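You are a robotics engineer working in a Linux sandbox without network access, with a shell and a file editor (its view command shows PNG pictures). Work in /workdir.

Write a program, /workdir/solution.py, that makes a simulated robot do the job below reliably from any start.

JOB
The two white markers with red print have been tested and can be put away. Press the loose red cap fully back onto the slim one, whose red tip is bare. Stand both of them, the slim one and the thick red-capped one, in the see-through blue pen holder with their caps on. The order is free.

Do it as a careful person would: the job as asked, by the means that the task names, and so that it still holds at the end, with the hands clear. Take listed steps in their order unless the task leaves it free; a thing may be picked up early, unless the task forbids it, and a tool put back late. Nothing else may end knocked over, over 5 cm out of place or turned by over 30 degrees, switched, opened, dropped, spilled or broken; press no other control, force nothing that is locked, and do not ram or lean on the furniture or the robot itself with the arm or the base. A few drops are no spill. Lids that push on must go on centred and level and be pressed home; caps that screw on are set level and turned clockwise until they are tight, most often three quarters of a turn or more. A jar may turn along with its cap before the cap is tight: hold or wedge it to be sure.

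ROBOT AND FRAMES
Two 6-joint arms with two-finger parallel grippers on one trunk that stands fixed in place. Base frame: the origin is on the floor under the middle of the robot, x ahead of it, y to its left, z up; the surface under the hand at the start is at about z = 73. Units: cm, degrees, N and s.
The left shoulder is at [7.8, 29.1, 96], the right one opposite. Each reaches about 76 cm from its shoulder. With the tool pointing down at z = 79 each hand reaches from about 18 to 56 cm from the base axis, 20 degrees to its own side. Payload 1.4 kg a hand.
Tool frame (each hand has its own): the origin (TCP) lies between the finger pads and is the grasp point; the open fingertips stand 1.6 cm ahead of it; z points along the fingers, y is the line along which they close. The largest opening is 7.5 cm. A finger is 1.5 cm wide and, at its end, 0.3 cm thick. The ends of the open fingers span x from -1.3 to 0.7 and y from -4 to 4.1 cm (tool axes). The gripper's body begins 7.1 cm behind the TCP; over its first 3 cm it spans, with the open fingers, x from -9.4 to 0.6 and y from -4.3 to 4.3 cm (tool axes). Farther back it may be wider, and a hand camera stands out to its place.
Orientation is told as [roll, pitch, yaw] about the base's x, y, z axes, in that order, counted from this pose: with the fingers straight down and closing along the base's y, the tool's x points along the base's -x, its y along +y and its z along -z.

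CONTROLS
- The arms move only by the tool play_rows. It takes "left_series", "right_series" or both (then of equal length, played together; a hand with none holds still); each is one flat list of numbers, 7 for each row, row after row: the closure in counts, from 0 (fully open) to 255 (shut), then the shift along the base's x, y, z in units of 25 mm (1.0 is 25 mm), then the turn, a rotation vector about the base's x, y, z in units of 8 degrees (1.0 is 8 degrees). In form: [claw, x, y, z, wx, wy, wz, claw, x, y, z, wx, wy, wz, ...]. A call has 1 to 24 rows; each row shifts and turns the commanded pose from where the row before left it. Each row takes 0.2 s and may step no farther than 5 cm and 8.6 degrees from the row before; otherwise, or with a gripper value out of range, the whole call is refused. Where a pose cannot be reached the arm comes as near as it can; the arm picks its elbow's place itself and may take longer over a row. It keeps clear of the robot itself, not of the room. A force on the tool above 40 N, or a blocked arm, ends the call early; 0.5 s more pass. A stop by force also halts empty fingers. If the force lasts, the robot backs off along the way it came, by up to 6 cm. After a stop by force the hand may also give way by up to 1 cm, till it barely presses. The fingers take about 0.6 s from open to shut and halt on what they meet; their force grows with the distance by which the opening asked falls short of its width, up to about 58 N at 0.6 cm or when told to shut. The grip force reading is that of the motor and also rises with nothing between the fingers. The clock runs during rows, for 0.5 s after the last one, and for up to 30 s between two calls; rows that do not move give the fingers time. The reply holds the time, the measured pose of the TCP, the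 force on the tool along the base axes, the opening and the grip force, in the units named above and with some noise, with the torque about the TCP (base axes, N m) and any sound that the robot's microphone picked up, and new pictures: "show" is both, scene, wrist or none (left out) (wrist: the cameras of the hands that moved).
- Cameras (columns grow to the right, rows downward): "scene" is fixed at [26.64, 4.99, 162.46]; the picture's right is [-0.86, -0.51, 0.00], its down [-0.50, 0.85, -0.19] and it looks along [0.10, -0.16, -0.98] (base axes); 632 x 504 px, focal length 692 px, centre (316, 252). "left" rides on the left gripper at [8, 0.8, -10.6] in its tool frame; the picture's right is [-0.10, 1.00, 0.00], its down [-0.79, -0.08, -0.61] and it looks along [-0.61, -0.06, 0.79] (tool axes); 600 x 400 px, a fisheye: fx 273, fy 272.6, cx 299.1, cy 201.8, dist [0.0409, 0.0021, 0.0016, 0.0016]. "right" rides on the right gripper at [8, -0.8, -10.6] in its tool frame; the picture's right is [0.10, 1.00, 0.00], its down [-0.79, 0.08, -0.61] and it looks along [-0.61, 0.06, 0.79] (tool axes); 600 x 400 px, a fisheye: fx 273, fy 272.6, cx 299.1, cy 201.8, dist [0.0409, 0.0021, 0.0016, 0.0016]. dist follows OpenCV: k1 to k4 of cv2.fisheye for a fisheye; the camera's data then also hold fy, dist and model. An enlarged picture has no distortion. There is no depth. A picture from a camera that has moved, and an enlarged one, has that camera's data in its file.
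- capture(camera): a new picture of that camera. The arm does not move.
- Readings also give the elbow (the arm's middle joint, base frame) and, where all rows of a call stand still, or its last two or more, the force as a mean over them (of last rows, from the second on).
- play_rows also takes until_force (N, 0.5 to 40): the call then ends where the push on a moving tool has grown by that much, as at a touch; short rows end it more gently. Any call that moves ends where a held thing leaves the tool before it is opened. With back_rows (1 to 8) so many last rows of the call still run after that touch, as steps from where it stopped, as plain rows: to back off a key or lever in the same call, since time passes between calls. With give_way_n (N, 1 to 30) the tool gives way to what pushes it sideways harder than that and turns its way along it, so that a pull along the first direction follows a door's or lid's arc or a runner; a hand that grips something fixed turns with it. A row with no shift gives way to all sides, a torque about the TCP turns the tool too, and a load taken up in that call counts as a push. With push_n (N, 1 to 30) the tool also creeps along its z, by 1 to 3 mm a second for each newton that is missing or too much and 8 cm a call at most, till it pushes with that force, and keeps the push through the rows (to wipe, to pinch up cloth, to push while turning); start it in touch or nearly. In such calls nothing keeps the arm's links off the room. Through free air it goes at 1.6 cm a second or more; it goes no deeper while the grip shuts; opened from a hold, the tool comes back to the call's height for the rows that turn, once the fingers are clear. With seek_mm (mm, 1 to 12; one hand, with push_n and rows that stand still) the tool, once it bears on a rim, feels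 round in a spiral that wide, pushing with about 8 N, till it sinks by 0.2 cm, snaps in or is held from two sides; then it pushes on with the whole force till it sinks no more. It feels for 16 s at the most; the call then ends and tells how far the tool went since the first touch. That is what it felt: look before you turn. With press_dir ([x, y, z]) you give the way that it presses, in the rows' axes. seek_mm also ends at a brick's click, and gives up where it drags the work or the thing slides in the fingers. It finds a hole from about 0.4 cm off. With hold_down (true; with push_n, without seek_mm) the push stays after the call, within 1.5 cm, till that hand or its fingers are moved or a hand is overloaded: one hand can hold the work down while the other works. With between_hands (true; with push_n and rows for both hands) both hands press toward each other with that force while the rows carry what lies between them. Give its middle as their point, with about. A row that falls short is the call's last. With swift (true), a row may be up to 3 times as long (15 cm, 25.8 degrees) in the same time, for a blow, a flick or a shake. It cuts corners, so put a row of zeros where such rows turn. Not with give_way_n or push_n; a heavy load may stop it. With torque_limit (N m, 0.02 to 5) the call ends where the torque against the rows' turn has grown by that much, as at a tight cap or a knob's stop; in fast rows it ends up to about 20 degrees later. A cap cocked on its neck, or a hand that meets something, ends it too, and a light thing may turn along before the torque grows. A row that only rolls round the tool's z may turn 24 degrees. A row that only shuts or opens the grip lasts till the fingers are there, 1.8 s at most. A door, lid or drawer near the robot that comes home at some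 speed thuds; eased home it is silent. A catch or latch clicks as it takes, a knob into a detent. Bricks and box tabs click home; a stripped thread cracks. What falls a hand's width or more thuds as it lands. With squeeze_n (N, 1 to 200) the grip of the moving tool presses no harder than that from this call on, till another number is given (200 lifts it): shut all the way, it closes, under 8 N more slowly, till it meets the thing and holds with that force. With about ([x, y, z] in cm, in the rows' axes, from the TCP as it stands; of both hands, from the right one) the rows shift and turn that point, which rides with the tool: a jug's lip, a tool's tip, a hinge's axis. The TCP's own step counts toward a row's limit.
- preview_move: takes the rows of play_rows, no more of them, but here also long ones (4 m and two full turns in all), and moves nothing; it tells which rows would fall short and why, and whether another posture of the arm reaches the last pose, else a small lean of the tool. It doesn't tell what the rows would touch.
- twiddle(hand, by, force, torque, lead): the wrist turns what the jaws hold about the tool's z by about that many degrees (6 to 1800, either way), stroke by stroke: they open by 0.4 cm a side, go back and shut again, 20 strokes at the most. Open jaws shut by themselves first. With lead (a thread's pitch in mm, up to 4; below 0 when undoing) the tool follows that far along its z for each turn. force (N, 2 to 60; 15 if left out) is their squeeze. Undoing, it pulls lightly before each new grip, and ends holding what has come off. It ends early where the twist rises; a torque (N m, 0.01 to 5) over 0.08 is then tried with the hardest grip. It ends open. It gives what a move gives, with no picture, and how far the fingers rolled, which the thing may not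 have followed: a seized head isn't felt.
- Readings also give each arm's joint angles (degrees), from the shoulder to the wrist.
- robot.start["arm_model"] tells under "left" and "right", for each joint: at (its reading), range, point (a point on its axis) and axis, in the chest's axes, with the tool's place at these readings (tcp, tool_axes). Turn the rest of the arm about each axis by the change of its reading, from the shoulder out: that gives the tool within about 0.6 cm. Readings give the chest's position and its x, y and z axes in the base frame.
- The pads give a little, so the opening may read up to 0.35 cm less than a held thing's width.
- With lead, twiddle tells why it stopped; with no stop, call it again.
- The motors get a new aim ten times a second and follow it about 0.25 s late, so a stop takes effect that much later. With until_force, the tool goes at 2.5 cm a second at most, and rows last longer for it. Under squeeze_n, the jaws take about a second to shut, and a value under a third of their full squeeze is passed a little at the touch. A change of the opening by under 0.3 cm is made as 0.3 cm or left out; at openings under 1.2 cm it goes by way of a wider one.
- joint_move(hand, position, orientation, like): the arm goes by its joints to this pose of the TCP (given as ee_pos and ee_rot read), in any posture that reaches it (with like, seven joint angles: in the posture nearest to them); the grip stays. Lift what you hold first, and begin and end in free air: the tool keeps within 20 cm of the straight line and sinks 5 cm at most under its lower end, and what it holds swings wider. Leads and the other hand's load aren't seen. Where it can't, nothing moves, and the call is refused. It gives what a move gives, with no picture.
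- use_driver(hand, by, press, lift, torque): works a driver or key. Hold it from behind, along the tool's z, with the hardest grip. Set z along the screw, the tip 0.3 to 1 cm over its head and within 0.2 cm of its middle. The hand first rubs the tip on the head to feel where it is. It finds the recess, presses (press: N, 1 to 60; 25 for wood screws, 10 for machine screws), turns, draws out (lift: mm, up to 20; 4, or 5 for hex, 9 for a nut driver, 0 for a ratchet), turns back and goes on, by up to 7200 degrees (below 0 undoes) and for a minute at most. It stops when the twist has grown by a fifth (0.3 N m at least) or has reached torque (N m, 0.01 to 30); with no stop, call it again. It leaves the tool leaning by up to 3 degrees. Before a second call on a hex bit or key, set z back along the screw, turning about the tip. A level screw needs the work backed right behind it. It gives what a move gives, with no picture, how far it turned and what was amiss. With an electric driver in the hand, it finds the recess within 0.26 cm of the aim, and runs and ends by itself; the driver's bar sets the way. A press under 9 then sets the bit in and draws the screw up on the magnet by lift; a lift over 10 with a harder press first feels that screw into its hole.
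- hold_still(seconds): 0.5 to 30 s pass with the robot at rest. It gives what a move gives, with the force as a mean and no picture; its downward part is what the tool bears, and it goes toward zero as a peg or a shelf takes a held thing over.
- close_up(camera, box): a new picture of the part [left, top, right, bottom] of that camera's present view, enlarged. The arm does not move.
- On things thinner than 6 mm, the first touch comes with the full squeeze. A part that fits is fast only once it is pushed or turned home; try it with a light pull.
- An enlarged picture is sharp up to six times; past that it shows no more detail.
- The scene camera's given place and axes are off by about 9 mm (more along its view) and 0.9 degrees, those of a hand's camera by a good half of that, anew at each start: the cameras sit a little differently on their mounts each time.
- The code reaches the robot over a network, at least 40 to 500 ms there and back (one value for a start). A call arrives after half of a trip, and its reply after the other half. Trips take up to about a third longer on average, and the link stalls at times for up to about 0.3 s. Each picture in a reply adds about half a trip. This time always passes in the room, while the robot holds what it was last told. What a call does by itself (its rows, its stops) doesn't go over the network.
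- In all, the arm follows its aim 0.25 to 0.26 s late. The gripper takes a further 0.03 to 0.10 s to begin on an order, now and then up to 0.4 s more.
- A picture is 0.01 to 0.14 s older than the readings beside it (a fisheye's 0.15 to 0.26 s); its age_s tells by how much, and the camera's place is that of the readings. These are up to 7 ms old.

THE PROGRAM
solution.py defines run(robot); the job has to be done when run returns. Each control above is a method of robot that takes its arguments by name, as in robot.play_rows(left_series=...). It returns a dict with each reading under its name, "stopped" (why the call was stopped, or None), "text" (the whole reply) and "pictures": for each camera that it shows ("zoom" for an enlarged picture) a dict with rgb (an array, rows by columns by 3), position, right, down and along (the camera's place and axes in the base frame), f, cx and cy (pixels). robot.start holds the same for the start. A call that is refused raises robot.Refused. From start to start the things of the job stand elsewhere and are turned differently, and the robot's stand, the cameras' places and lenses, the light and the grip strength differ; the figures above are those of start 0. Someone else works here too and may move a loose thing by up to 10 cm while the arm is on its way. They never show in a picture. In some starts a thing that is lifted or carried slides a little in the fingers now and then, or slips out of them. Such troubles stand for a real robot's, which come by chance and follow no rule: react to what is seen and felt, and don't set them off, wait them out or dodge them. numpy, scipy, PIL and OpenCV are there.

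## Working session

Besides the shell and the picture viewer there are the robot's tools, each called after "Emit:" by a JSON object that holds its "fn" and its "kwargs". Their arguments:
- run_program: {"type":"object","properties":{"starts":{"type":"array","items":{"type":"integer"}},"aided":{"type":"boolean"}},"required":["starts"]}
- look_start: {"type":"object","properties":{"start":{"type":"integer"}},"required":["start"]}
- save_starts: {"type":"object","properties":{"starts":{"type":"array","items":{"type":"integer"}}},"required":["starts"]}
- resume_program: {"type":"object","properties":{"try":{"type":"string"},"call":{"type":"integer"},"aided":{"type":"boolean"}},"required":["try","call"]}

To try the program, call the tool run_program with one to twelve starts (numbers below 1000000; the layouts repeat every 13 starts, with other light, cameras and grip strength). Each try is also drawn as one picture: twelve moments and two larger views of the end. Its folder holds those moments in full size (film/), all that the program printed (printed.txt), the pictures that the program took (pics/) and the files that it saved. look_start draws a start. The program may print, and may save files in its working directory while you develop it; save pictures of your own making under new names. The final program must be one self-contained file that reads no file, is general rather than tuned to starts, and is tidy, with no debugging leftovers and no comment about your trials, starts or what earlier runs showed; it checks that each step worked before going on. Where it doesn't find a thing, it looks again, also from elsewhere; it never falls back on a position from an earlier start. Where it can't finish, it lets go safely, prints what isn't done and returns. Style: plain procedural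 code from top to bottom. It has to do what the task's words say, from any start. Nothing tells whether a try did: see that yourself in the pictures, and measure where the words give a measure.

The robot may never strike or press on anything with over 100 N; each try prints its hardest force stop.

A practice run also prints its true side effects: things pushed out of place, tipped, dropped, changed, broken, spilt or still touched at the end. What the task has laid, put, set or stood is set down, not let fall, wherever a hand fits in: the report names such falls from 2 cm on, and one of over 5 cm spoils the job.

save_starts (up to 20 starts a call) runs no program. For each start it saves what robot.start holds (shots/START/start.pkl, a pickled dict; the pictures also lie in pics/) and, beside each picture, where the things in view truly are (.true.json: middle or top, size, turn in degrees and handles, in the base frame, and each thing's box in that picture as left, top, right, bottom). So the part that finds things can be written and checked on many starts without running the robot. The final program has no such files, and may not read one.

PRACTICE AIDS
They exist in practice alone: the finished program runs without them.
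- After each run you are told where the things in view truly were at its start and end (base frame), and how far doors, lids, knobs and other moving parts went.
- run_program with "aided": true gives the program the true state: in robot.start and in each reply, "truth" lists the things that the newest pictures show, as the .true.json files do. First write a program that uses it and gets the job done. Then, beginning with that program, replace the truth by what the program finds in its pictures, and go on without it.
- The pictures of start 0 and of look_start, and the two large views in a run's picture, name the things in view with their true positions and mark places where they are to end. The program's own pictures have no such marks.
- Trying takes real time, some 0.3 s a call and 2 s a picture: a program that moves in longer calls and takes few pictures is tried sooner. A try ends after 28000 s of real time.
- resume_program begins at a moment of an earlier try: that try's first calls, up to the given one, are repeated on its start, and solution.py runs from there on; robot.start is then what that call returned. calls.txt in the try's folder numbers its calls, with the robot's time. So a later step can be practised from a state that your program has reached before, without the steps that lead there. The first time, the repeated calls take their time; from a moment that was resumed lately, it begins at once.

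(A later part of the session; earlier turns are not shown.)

```bash
cd /workdir && ls && wc -l src/* && cat build.sh && cat src/a_base.py src/dbg.py
```

```text
__pycache__
build.sh
dev
pics
runs
shots
solution.py
src
src_bak1
start0
  120 src/a_base.py
  352 src/b_vision.py
  331 src/c_motion.py
  148 src/d_look.py
   67 src/dbg.py
  146 src/e_plan.py
  358 src/f_job.py
   62 src/g_run.py
 1584 total
#!/bin/bash
cd /workdir; cat src/a_base.py src/dbg.py src/b_vision.py src/c_motion.py src/d_look.py src/e_plan.py src/f_job.py src/g_run.py $@ > solution.py; python3 -m py_compile solution.py && wc -l solution.py
"""Cap the slim red marker, then stand it and the thick red marker in the blue pen holder."""
import cv2
import numpy as np
from scipy.spatial.transform import Rotation

UP = np.array([0.0, 0.0, 1.0])
DOWN = np.diag([-1.0, 1.0, -1.0])
HANDS = ("left", "right")
JOINTS = [0, 1, 3, 4, 5, 6]
SLACK = np.array([0.4, 1.0, 0.9, 0.8, 0.4, 0.3])  # degrees of aim that friction takes from a joint that turns back
DESK = 73.0
PLATE_EDGE, PLATE_TOP = 18.5, 85.0  # the plate that the arms stand on, with room to spare
RIGHT_LIMIT = -41.5  # the hands stay left of this, off the wall
HOLDER_RADIUS, RIM, HOLDER_FLOOR = 4.45, DESK + 10.9, DESK + 0.4
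SPOKES, SPOKE_LENGTH = np.array([0.0, 90.0, 174.3, 264.7]), 4.2  # the top edges of the holder's dividers
CAP_LENGTH = 4.3
CLEAR, SHOULDER, NECK, NIB = 8.7, 9.3, 10.5, 12.7  # slim marker, cm from its butt; CLEAR is just past the fingers

# Round things as pieces (from, to, radius at from, radius at to, colour), butt or mouth first.
RED, PALE, EITHER = 0, 1, 2
SLIM_BODY = [(0.0, 0.45, 0.57, 0.57, PALE), (0.45, 8.7, 0.65, 0.65, EITHER), (8.7, SHOULDER, 0.65, 0.65, PALE)]
SHAPES = {
    "bare": SLIM_BODY + [(SHOULDER, 9.7, 0.47, 0.47, PALE), (9.7, 9.95, 0.52, 0.52, PALE), (9.95, NECK, 0.47, 0.47, PALE),
                         (NECK, 11.3, 0.47, 0.31, PALE), (11.3, 11.83, 0.31, 0.3, PALE), (11.83, NIB, 0.14, 0.1, RED)],
    "slim": SLIM_BODY + [(SHOULDER, SHOULDER + CAP_LENGTH, 0.69, 0.635, RED)],
    "thick": [(0.0, 0.6, 0.77, 0.77, PALE), (0.6, 3.0, 0.84, 0.84, EITHER), (3.0, 9.4, 0.84, 0.84, PALE),
              (9.4, 13.85, 0.89, 0.825, RED)],
    "cap": [(0.0, CAP_LENGTH, 0.69, 0.635, RED)],
}
LENGTH = {name: pieces[-1][1] for name, pieces in SHAPES.items()}
RADIUS = {"bare": 0.65, "slim": 0.65, "thick": 0.85, "cap": 0.66}

# How well an outline has to fit a picture, from 0 to 1.
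SURE, SEEN, AS_EXPECTED = 0.7, 0.45, 0.3

ROUNDS, TRIES = 1, 4  # through the whole job, and for each step in a round

state = {}


# ---------------------------------------------------------------- geometry

def unit(v):
    v = np.asarray(v, float)
    return v / (np.linalg.norm(v, axis=-1, keepdims=True) + 1e-12)


def turn(axis, degrees):
    return Rotation.from_rotvec(unit(axis) * np.radians(degrees)).as_matrix()


def turn_vector(R):
    return np.degrees(Rotation.from_matrix(R).as_rotvec())


def heading(degrees):
    a = np.radians(degrees)
    return np.stack([np.cos(a), np.sin(a), np.zeros_like(a)], -1)


def azimuth(v):
    return float(np.degrees(np.arctan2(v[1], v[0])))


def angle(a, b):
    return float(np.degrees(np.arccos(np.clip(unit(a) @ unit(b), -1, 1))))


def across(v, axis):
    """The part of v that is square to the unit vector axis."""
    return v - axis * np.sum(v * axis, -1, keepdims=True)


def frame(axis, normal):
    """Columns: the axis, the normal made square to it, and the third direction."""
    normal = unit(across(np.asarray(normal, float), axis))
    return np.c_[axis, normal, np.cross(axis, normal)]


def aligning(a, b):
    """The least rotation that takes direction a to direction b."""
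    return turn(np.cross(a, b) + 1e-12, angle(a, b))


def ramp(v, low, high):
    return np.clip((v - low) / (high - low), 0, 1)


def segment_distance(points, a, b):
    t = np.clip((points - a) @ (b - a) / ((b - a) @ (b - a) + 1e-9), 0, 1)
    return np.linalg.norm(points - a - t[..., None] * (b - a), axis=-1)


def make_thing(name, foot, axis, score=1.0):
    return {"name": name, "foot": np.array(foot, float), "axis": unit(axis), "score": score}


def along(thing, s):
    return thing["foot"] + thing["axis"] * s


def middle(thing):
    return along(thing, LENGTH[thing["name"]] / 2)


def ends(thing):
    return [thing["foot"], along(thing, LENGTH[thing["name"]])]


def stands(thing):
    return abs(thing["axis"][2]) > 0.7


def to_base(thing, pose):
    return dict(thing, foot=pose[0] + pose[1] @ thing["foot"], axis=pose[1] @ thing["axis"])


def to_tool(thing, pose):
    return dict(thing, foot=pose[1].T @ (thing["foot"] - pose[0]), axis=pose[1].T @ thing["axis"])


np.set_printoptions(precision=2, suppress=True, linewidth=200)
import re
VERBOSE = [0]
FITDIR = [""]
def debug(*a):
    print(f"[{state['reply']['time']:.0f}|{state.get('calls', 0)}]", *[np.round(x, 2) if isinstance(x, (float, np.floating)) else re.sub(r"(\d\.\d\d)\d+", r"\1", re.sub(r"np.float64|array|'|\n *", "", str(x))) for x in a])
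def debug_count(reply=None):
    state["calls"] = state.get("calls", 0) + 1
    if reply is not None:
        state["truth"] = reply.get("truth", [])
def debug_reply(hand, r):
    debug_count()
    if r["stopped"]:
        debug("STOP", r["stopped"])
    if state["calls"] == 1:
        debug("KEYS", list(r))
    extra = [l for l in r["text"].split("\n") if not l.startswith(("time", "left_", "right_", "chest", "left joints", "right joints"))]
    if extra:
        debug("TEXT", extra)
    if VERBOSE[0]:
        p, R = hand_pose(hand); pc, Rc = state["aim"][hand]
        debug("   ", hand, p, "lag", p - pc, turn_vector(R @ Rc.T), "F", np.array(r[hand + "_ft_force"]), "gap", r[hand + "_finger_gap"])
def debug_verbose(v):
    VERBOSE[0] = v
def show(t):
    return t and f"{t['name']} mid {middle(t)} axis {t['axis']} score {t['score']:.2f}"
def debug_fit(view, things, tag):
    im = np.ascontiguousarray(view["rgb"][:, :, ::-1]).copy()
    im = np.clip(im.astype(float) * min(2.0, 130 / view["level"]), 0, 255).astype(np.uint8)
    for t in things:
        if "top" in t:
            pts = t["top"] + cross_marks()[0] @ (aligning(UP, t["axis"]) @ turn(UP, t["spin"])).T
        else:
            pr = outline(t["name"], 0.3)
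            c = t["foot"] + pr[:, :1] * t["axis"]; d = unit(c - view["position"]); n = unit(np.cross(t["axis"], d)); f = np.cross(t["axis"], n)
            away = np.where((pr[:, 5] > 0) | (pr[:, 3] * (d @ t["axis"]) > 0), 1, -1)
            pts = c + pr[:, 1:2] * (pr[:, 2:3] * n + (np.abs(pr[:, 3]) * away)[:, None] * f)
        for u, v in project(view, pts):
            if abs(u) < 5000 and abs(v) < 5000:
                cv2.circle(im, (int(u * 16), int(v * 16)), 18, (0, 255, 0), -1, cv2.LINE_AA, 4)
    n = FITDIR[1] = FITDIR[1] + 1
    cv2.putText(im, f"{n} c{state.get('calls', 0)} " + tag + " " + " ".join(f"{t['score']:.2f}" for t in things), (5, im.shape[0] - 8), 0, 0.8, (0, 255, 255), 2)
    cv2.imwrite(f"{FITDIR[0]}fit_{n:03d}_{tag}.jpg", im)
FITDIR.append(0)
def debug_truth(*names):
    short = {"red ink permanent marker": "thick", "red ink slim permanent marker": "slim", "slim permanent marker cap": "cap", "pen holder": "holder"}
    out = [f"{short[t['name']]} {t['centre']} y{t['yaw']:.0f} t{t['tilt']}" for t in state.get("truth", []) if t["name"] in short and any(n in t["name"] for n in names) and "centre" in t and (t["centre"][0] < 58.5 or "cap" not in t["name"])]
    if out:
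        debug("TRUTH", "; ".join(out))
def debug_save(tag, **more):
    import pickle
    keep = {k: v for k, v in state.items() if k not in ("robot", "view", "reply", "truth")}
    pickle.dump(dict(keep, **more), open(f"state_{state.get('calls', 0):03d}_{tag}.pkl", "wb"))

EDGES = [None]
def debug_edges(*a):
    EDGES[0] = a

def debug_args(view, *a):
    import pickle
    if not FITDIR[0]:
        pickle.dump((np.array(view["position"]), float(view["cx"]), float(view["f"]), int(view["rgb"][::7, ::7].astype(int).sum()), a), open(f"arg_{FITDIR[1] + 1:03d}.pkl", "wb"))
def debug_steer(hand, pose, start):
    if VERBOSE[0] >= 0:
        p, R = hand_pose(hand)
        debug("      steer", hand[0], "by", pose[0] - start[0], "off", p - pose[0], round(float(np.linalg.norm(turn_vector(R @ pose[1].T))), 1), "lag", state["aim"][hand][0] - p, "w", np.round(np.diff(state["slack"][hand], axis=0)[0], 1), "Fz", state["reply"][hand + "_ft_force"][2])
```

```bash
cd /workdir && cat src/b_vision.py
```

```text
# ---------------------------------------------------------------- pictures

def camera_axes(view):
    return np.array([view["right"], view["down"], view["along"]], float)


def project(view, points):
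    c = (np.asarray(points, float) - view["position"]) @ camera_axes(view).T
    x, y, z = c[..., 0], c[..., 1], c[..., 2]
    if view.get("model") == "fisheye":
        r = np.hypot(x, y) + 1e-9
        t = np.arctan2(r, z)
        k, t2 = view["dist"], t * t
        scale = t * (1 + t2 * (k[0] + t2 * (k[1] + t2 * (k[2] + t2 * k[3])))) / r
    else:
        scale = 1 / np.maximum(z, 1e-3)
    return np.stack([view["cx"] + view["f"] * scale * x, view["cy"] + view.get("fy", view["f"]) * scale * y], -1)


def on_plane(view, pixel, height):
    """Where the ray through a pixel meets the level plane at that height; None if it does not."""
    x, y = (pixel[0] - view["cx"]) / view["f"], (pixel[1] - view["cy"]) / view.get("fy", view["f"])
    ray = np.array([x, y, 1.0])
    if view.get("model") == "fisheye":
        r = np.hypot(x, y) + 1e-9
        t = r
        for _ in range(5):
            t = r / np.polyval([*view["dist"][::-1], 1], t * t)
        ray = np.array([x / r * np.sin(t), y / r * np.sin(t), np.cos(t)])
    ray = unit(ray @ camera_axes(view))
    if ray[2] > -0.2:
        return None
    return view["position"] + ray * (height - view["position"][2]) / ray[2]


def in_picture(view, points, border=0):
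    pixels = project(view, points)
    size = np.array(view["rgb"].shape[1::-1])
    return np.all((pixels >= border) & (pixels <= size - 1 - border), -1)


def make_view(picture):
    """A picture with its maps: 'kind' (red, pale, either), 'tone' (brightness, two hues), 'blue' and 'wood'."""
    view = dict(picture, position=np.array(picture["position"], float), blurred={})
    r, g, b = cv2.split(cv2.GaussianBlur(picture["rgb"].astype(np.float32), (0, 0), 0.6))
    wood = (b < 0.6 * g) & (r > 0.95 * g) & (r < 1.75 * g) & (r > 25)
    level = float(np.median(r[wood])) if wood.mean() > 0.03 else 90.0
    red = ramp((r - g - 0.6 * np.maximum(g - b, 0) - 1.8 * np.maximum(b - g, 0)) / (r + 12), 0.12, 0.34)
    pale = ramp(np.minimum(b, r * 1.25) / (np.maximum(r, b / 1.25) + 5), 0.45, 0.75) * ramp(g / level, 0.35, 0.7)
    pale *= (1 - red) * ramp(r / (g + 5), 1.65, 1.35)
    teal = ramp((b - r) / (b + 25), 0.05, 0.17) * ramp((g - r) / (b + 25), 0.02, 0.1) * ramp(g / (b + 1), 0.55, 0.68)
    view["kind"] = np.dstack([red, pale, np.minimum(red + pale, 1)])
    view["tone"] = np.dstack([np.log(r + g + 25), 1.5 * np.log((b + 20) / (g + 20)), 1.5 * np.log((r + 20) / (g + 20))])
    view["blue"] = np.dstack([teal, np.log(15 + b)])
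    view["wood"] = wood.astype(np.float32)
    view["level"] = level
    return view


def pixel_size(view, point):
    """Centimetres to a pixel at that point."""
    offset = point - view["position"]
    if view.get("model") == "fisheye":
        return np.linalg.norm(offset) / view["f"]
    return abs(offset @ view["along"]) / view["f"]


def sample(view, maps, points, blur):
    """The values of these maps at points in space, blurred by so many pixels."""
    step = int(np.clip(np.round(2 * np.log2(max(blur, 0.1))), -2, 9))
    pixels = project(view, points).astype(np.float32)
    values = []
    for name in maps:
        if (name, step) not in view["blurred"]:
            view["blurred"][name, step] = cv2.GaussianBlur(view[name].astype(np.float32), (0, 0), 2 ** (step / 2))
        values.append(cv2.remap(view["blurred"][name, step], pixels[..., 0], pixels[..., 1], cv2.INTER_LINEAR,
                                borderMode=cv2.BORDER_REPLICATE))
    return values


def level_grid(xs, ys, height):
    x, y = np.meshgrid(xs, ys, indexing="ij")
    return np.dstack([x, y, np.full(x.shape, height)])


def optimise(score, spread, bands, first, prior=0.004):
    """Maximise score(offsets, band) by narrowing a cloud of guesses, band by band."""
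    rng = np.random.default_rng(0)
    spread = np.asarray(spread, float)
    n = len(spread)
    mean, root = np.zeros(n), np.eye(n)
    for i, band in enumerate(bands):
        for j in range(7 if i < len(bands) - 1 else 11):
            z = mean + rng.standard_normal((first if i + j == 0 else 220, n)) @ root.T
            z[0] = mean
            best = z[np.argsort(prior * np.sum(z * z, 1) - score(z * spread, band))[:24]]
            offsets = best - (mean if i + j else best[:6].mean(0))
            covariance = offsets.T @ offsets / len(best)
            if i + j:
                covariance = 0.75 * covariance + 0.25 * root @ root.T
            mean, root = best[:12 if i + j else 6].mean(0), np.linalg.cholesky(covariance + 1e-8 * np.eye(n))
        root = root * 1.5
    return mean * spread, float(score(mean[None] * spread, bands[-1])[0])


# ---------------------------------------------------------------- markers and the cap in a picture

def outline(name, spacing):
    """Probes on a shape's outline: s, radius, sideways part, part along the axis, colour, is a seam, weight."""
    pieces = SHAPES[name]
    probes = []
    for s0, s1, r0, r1, colour in pieces:
        n = max(1, int(round((s1 - s0) / spacing)))
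        weight = (s1 - s0) / n * (2 if r0 < 0.2 else 1)
        for t in (np.arange(n) + 0.5) / n:
            probes += [(s0 + t * (s1 - s0), r0 + t * (r1 - r0), side, 0, colour, 0, weight) for side in (-1, 1)]
    rims = [(0.0, pieces[0][2], -1, pieces[0][4], 0), (pieces[-1][1], pieces[-1][3], 1, pieces[-1][4], 0)]
    if len(pieces) > 1:
        rims.append((pieces[-1][0], pieces[-1][2], -1, RED, 1))
    for s, radius, way, colour, seam in rims:
        for a in np.radians([-40, -15, 15, 40]):
            probes.append((s, radius, np.sin(a), way * np.cos(a), colour, seam, 0.35 if radius < 0.2 or name == "cap" else 0.7))
    return np.array(probes)


def outline_points(view, probes, feet, axes):
    """For each guess and each probe: the point on the outline as this camera sees it, and the way out there."""
    s, radius, side, end, _, seam = (probes[:, i][None, :, None] for i in range(6))
    axes = axes[:, None]
    centres = feet[:, None] + axes * s
    rays = unit(centres - view["position"])
    sideways = unit(np.cross(axes, rays))
    away = np.where((seam > 0) | (end * np.sum(axes * rays, -1, keepdims=True) > 0), 1, -1)
    points = centres + radius * (side * sideways + np.abs(end) * away * np.cross(axes, sideways))
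    flat = np.where(end == 0, 1, np.abs(np.sum(axes * rays, -1, keepdims=True)))
    return points, unit(flat * side * sideways + end * np.cross(rays, sideways))


def outline_scores(view, probes, feet, axes, band):
    """For each guess and each probe: is there an edge, with the thing's colour on its inner side?"""
    points, normals = outline_points(view, probes, feet, axes)
    pixel = pixel_size(view, points[0].mean(0))
    band = max(band, 1.2 * pixel)
    depth = np.minimum(band, np.maximum(probes[:, 1], 0.3 * np.abs(probes[:, 3])))[:, None]
    inner, inner_tone = sample(view, ("kind", "tone"), points - normals * depth, 0.5 * band / pixel)
    outer, outer_tone = sample(view, ("kind", "tone"), points + normals * band, 0.5 * band / pixel)
    index, colour = np.arange(len(probes)), probes[:, 4].astype(int)
    inner, outer = inner[:, index, colour], outer[:, index, colour]
    step = np.maximum(np.linalg.norm(inner_tone - outer_tone, axis=-1) - 0.08, 0)
    edge = step / (step + 0.25) * np.where(colour == RED, 0.7 * inner, 0.35 + 0.55 * inner)
    return edge + (1 - edge) * np.maximum(inner - outer, 0)


def snap_to_edges(view, probes, placed, x, spread):
    """Refine the offsets x by least squares on the picture's nearest edges, with the spread as what was known before."""
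    for _ in range(3):
        nudged = x + np.r_[np.zeros((1, len(x))), np.diag(0.01 * spread)]
        points, normals = outline_points(view, probes, *placed(nudged))
        pixel = pixel_size(view, points[0].mean(0))
        reach = max(0.13, 3 * pixel)
        steps = np.linspace(-reach, reach, 25)
        profile = sample(view, ["rgb"], points[0][:, None] + normals[0][:, None] * steps[:, None], 0.012 / pixel + 0.5)[0]
        slope = np.linalg.norm(np.gradient(profile, axis=1), axis=-1) * np.cos(steps / reach)
        peak = np.maximum(slope - 0.65 * slope.max(1, keepdims=True), 0) + 1e-9
        misses = peak @ steps / peak.sum(1)
        trust = probes[:, 6] / probes[:, 6].sum() * outline_scores(view, probes, *placed(x[None]), 0.12)[0]
        # The last unknown is by how much all edges seem to lie too far out.
        slopes = np.c_[100 * np.sum((points[1:] - points[0]) * normals[0], -1).T, np.full(len(probes), 0.012)]
        before, step, noise = np.r_[x / (spread + 1e-9), 0], np.zeros(len(x) + 1), 0.015 + 0.4 * pixel
        for _ in range(5):
            weights = 12 * trust / (noise ** 2 + 0.5 * (misses - slopes @ step) ** 2)
            step = np.linalg.solve(slopes.T * weights @ slopes + np.eye(len(step)), slopes.T * weights @ misses - before)
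        x = x + step[:-1] * spread
    debug_edges(probes, misses - slopes[:, :-1] @ step[:-1], trust)
    return x


def fit_thing(view, guess, shift, swing, bands, normal=None, span=None, pivot=None):
    """Fit a shape to a picture, or only its part within span.

    shift: the spread of its place (cm) along its axis, along normal and square to both;
    swing: the spread of its axis (degrees) in the last two directions, about pivot. normal is level if left out."""
    debug_args(view, guess, shift, swing, bands, normal, span, pivot)
    name, axis = guess["name"], guess["axis"]
    span = span or (0, LENGTH[name])
    probes = outline(name, (span[1] - span[0]) / 26)
    keep = (probes[:, 0] >= span[0]) & (probes[:, 0] <= span[1])
    shown = keep & in_picture(view, guess["foot"] + probes[:, :1] * axis, 3)
    if probes[shown, 6].sum() < 0.4 * probes[keep, 6].sum():
        return dict(guess, score=0.0)
    probes = probes[shown]
    weights = probes[:, 6] / probes[:, 6].sum()
    pivot = pivot or weights @ probes[:, 0]
    if normal is None:
        normal = [0, 1, 0] if stands(guess) else np.cross(UP, axis)
    directions, spread = frame(axis, normal).T, np.array([*shift, *swing], float)

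    def placed(x):
        axes = unit(axis + np.radians(x[:, 3:]) @ directions[1:])
        return along(guess, pivot) + x[:, :3] @ directions - pivot * axes, axes

    def scores(x, band):
        return outline_scores(view, probes, *placed(x), band) @ weights

    x, score = optimise(scores, spread, bands, 1500 if max(shift) < 1 else 4000)
    snapped = snap_to_edges(view, probes, placed, x, spread)[None]
    feet, axes = placed(snapped if scores(snapped, bands[-1])[0] > 0.75 * score else x[None])
    debug_fit(view, [make_thing(name, feet[0], axes[0], score)], name)
    return make_thing(name, feet[0], axes[0], score)


def fit_upright_marker(view, guess):
    """Fit a marker that hangs by its cap: first the red seam, then the white body, which may hardly stand out."""
    seam = SHAPES[guess["name"]][-1][0]
    normal = np.cross(UP, along(guess, seam) - view["position"])
    cap = fit_thing(view, guess, [1.3, 1.6, 0.0], [1, 0], [0.8, 0.45, 0.25, 0.12], normal, (seam, seam + 1.5))
    guess = dict(guess, foot=along(cap, seam) - seam * guess["axis"])
    marker = fit_thing(view, guess, [0.08, 0.06, 0.6], [3.5, 1], [0.16, 0.12, 0.08], normal, (0, seam + 1.5), seam)
    debug("   seam", cap["score"], "body", marker["score"])
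    return dict(marker, score=cap["score"])


def mouth_first(view, cap):
    """The lying cap with its axis from the wider end, its mouth, to the closed one."""
    sideways = unit(np.cross(cap["axis"], middle(cap) - view["position"]))
    radii = np.linspace(0.45, 0.85, 41)
    widths = []
    for stations in (np.linspace(0.1, 0.25, 5), CAP_LENGTH - np.linspace(0.1, 0.25, 5)):
        lines = [along(cap, stations[:, None, None]) + side * sideways * radii[:, None] for side in (-1, 1)]
        slopes = [np.linalg.norm(np.gradient(sample(view, ["tone"], line, 1)[0][..., 1:].mean(0), axis=0), axis=-1) for line in lines]
        widths.append(sum(radii[np.argmax(slope)] for slope in slopes))
    debug("   widths", widths)
    return cap if widths[0] >= widths[1] else dict(cap, foot=along(cap, CAP_LENGTH), axis=-cap["axis"])


def red_spots(view, height):
    """Places at that height where the picture shows something red, the largest first."""
    _, _, stats, centres = cv2.connectedComponentsWithStats((view["kind"][..., RED] > 0.55).astype(np.uint8))
    spots = []
    for i in 1 + np.argsort(-stats[1:, 4]):
        point = on_plane(view, centres[i], height)
        if point is not None and 12 < point[0] < 75 and abs(point[1]) < 50:
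            if stats[i, 4] >= 2 and 0.06 < stats[i, 4] * pixel_size(view, point) ** 2 < 16:
                spots.append(point)
    return spots[:14]


def rough_guesses(view, name, standing):
    """Likely places of a thing on the desk, one for each red spot, the best first."""
    probes = outline(name, 0.7)
    weights = probes[:, 6] / probes[:, 6].sum()
    guesses = []
    for spot in red_spots(view, DESK + (CAP_LENGTH / 2 if standing else RADIUS[name])):
        if standing:
            feet = spot + level_grid(np.linspace(-1, 1, 9), np.linspace(-1, 1, 9), -CAP_LENGTH / 2).reshape(-1, 3)
            axes = np.tile(UP, (len(feet), 1))
        else:
            a, s, d = map(np.ravel, np.meshgrid(np.arange(0, 360, 5.0), np.arange(0.2, LENGTH[name], 0.6), [-0.2, 0.2]))
            axes = heading(a)
            feet = spot - axes * s[:, None] + heading(a + 90) * d[:, None]
        scores = outline_scores(view, probes, feet, axes, 0.4) @ weights
        best = int(np.argmax(scores))
        guesses.append(make_thing(name, feet[best], axes[best], float(scores[best])))
    distinct = []
    for guess in sorted(guesses, key=lambda g: -g["score"]):
        if all(np.linalg.norm(middle(guess) - middle(other)) > 1.5 for other in distinct):
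            distinct.append(guess)
    return distinct


# ---------------------------------------------------------------- the holder and the free desk in a picture

def blue_spots(view):
    """Places where the picture shows much of the holder's blue, the bluest first."""
    grid = level_grid(np.arange(15, 80, 0.5), np.arange(-45, 45, 0.5), RIM - 2)
    blue = sample(view, ["blue"], grid, 0.5)[0][..., 0] * in_picture(view, grid)
    density = cv2.GaussianBlur(blue, (0, 0), 4)
    peaks = np.argwhere((density == cv2.dilate(density, np.ones((17, 17)))) & (density > 0.05))
    return [grid[i, j] + 2 * UP for i, j in sorted(peaks, key=lambda at: -density[tuple(at)])[:3]]


def rough_cross(view, centre, reach, spin):
    """The place and turn at which four thin blue lines meet best on the plane of the holder's rim."""
    cell = 0.125
    offsets = np.arange(-reach - 4, reach + 4, cell)
    grid = level_grid(centre[0] + offsets, centre[1] + offsets, RIM)
    teal, plane = cv2.split(sample(view, ["blue"], grid, 0.4 * cell / pixel_size(view, centre))[0])
    lines = ramp(cv2.morphologyEx(plane, cv2.MORPH_TOPHAT, np.ones((5, 5))), 0.03, 0.2)
    lines *= cv2.dilate(teal, np.ones((3, 3))) * in_picture(view, grid)
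    lines = cv2.GaussianBlur(lines.astype(np.float32), (0, 0), 1.2)
    spokes = []
    for direction in heading(np.arange(0, 360, 5.0)):
        kernel = np.zeros((61, 61), np.float32)
        cells = np.round(30 + np.linspace(0.6, 3.7, 30)[:, None] * direction[:2] / cell).astype(int)
        np.add.at(kernel, tuple(cells.T), 1 / 30)
        spokes.append(np.sqrt(np.maximum(cv2.filter2D(lines, -1, kernel, borderType=cv2.BORDER_CONSTANT), 0)))
    scores = sum(np.roll(spokes, -int(round(a / 5)), 0) for a in SPOKES)
    if spin is not None:
        scores[np.cos(np.radians(np.arange(0, 360, 5.0) - spin)) < np.cos(np.radians(12))] = 0
    k, i, j = np.unravel_index(np.argmax(scores), scores.shape)
    return grid[i, j], 5.0 * k


def cross_marks():
    """Points on the dividers' top edges, and the direction across the edge at each."""
    points, normals = [], []
    for a in SPOKES:
        for r in np.linspace(0.7, 3.8, 8):
            points.append(heading(a) * r)
            normals.append(heading(a + 90))
        for side in (-8, -5, 5, 8):
            points.append(heading(a + side) * SPOKE_LENGTH)
            normals.append(heading(a + side))
    return np.array(points), np.array(normals)


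def fit_holder(view, centre, reach, doubt, known_spin=None):
    """The middle of the holder's rim, its turn and its axis. doubt: the spread of the camera's tilt (degrees)."""
    debug_args(view, centre, reach, doubt, known_spin)
    top, spin = rough_cross(view, centre, reach, known_spin)
    points, normals = cross_marks()
    pixel, ray = pixel_size(view, top), unit(top - view["position"])
    best = None
    for quarter in (0, 90, 180, 270) if known_spin is None else [0]:
        def score(x, band):
            R = Rotation.from_rotvec(np.radians(x[:, 3:])).as_matrix() @ turn(UP, spin + quarter)
            on = (top + x[:, :3] @ np.array([[1, 0, 0], [0, 1, 0], ray]))[:, None] + points @ R.transpose(0, 2, 1)
            aside = normals @ R.transpose(0, 2, 1) * max(band, 1.8 * pixel)
            blur = 0.2 * band / pixel
            edge, left, right = (sample(view, ["blue"], on + way * aside, blur)[0] for way in (0, 1, -1))
            teal = ramp(edge[..., 0] + left[..., 0] + right[..., 0], 0.1, 0.6)
            return (teal * np.tanh(5 * np.maximum(edge - np.maximum(left, right), 0)[..., 1])).mean(1)

        x, value = optimise(score, [0.2, 0.2, 1.5, doubt, doubt, 3], [0.5, 0.3, 0.2], 800)
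        if best is None or value > best["score"]:
            best = {"top": top + [x[0], x[1], 0] + ray * x[2], "spin": spin + quarter + x[5], "score": value,
                    "axis": Rotation.from_rotvec(np.radians([x[3], x[4], 0])).apply(UP)}
    debug_fit(view, [best], "holder")
    return best


def free_desk(view, things):
    """For cells of half a centimetre, the distance to the nearest one that is neither bare desk nor one of these things."""
    wood = view["wood"].copy()
    for thing in things:
        a, b = project(view, ends(thing)).astype(int).tolist()
        cv2.line(wood, a, b, 1.0, int(3.4 / pixel_size(view, thing["foot"])))
    grid = level_grid(np.arange(0, 80, 0.5), np.arange(-50, 50, 0.5), DESK)
    bare = sample({**view, "wood": wood, "blurred": {}}, ["wood"], grid, 0.4 / pixel_size(view, grid[70, 100]))[0] > 0.5
    return 0.5 * cv2.distanceTransform((bare & in_picture(view, grid)).astype(np.uint8), cv2.DIST_L2, 5)
```

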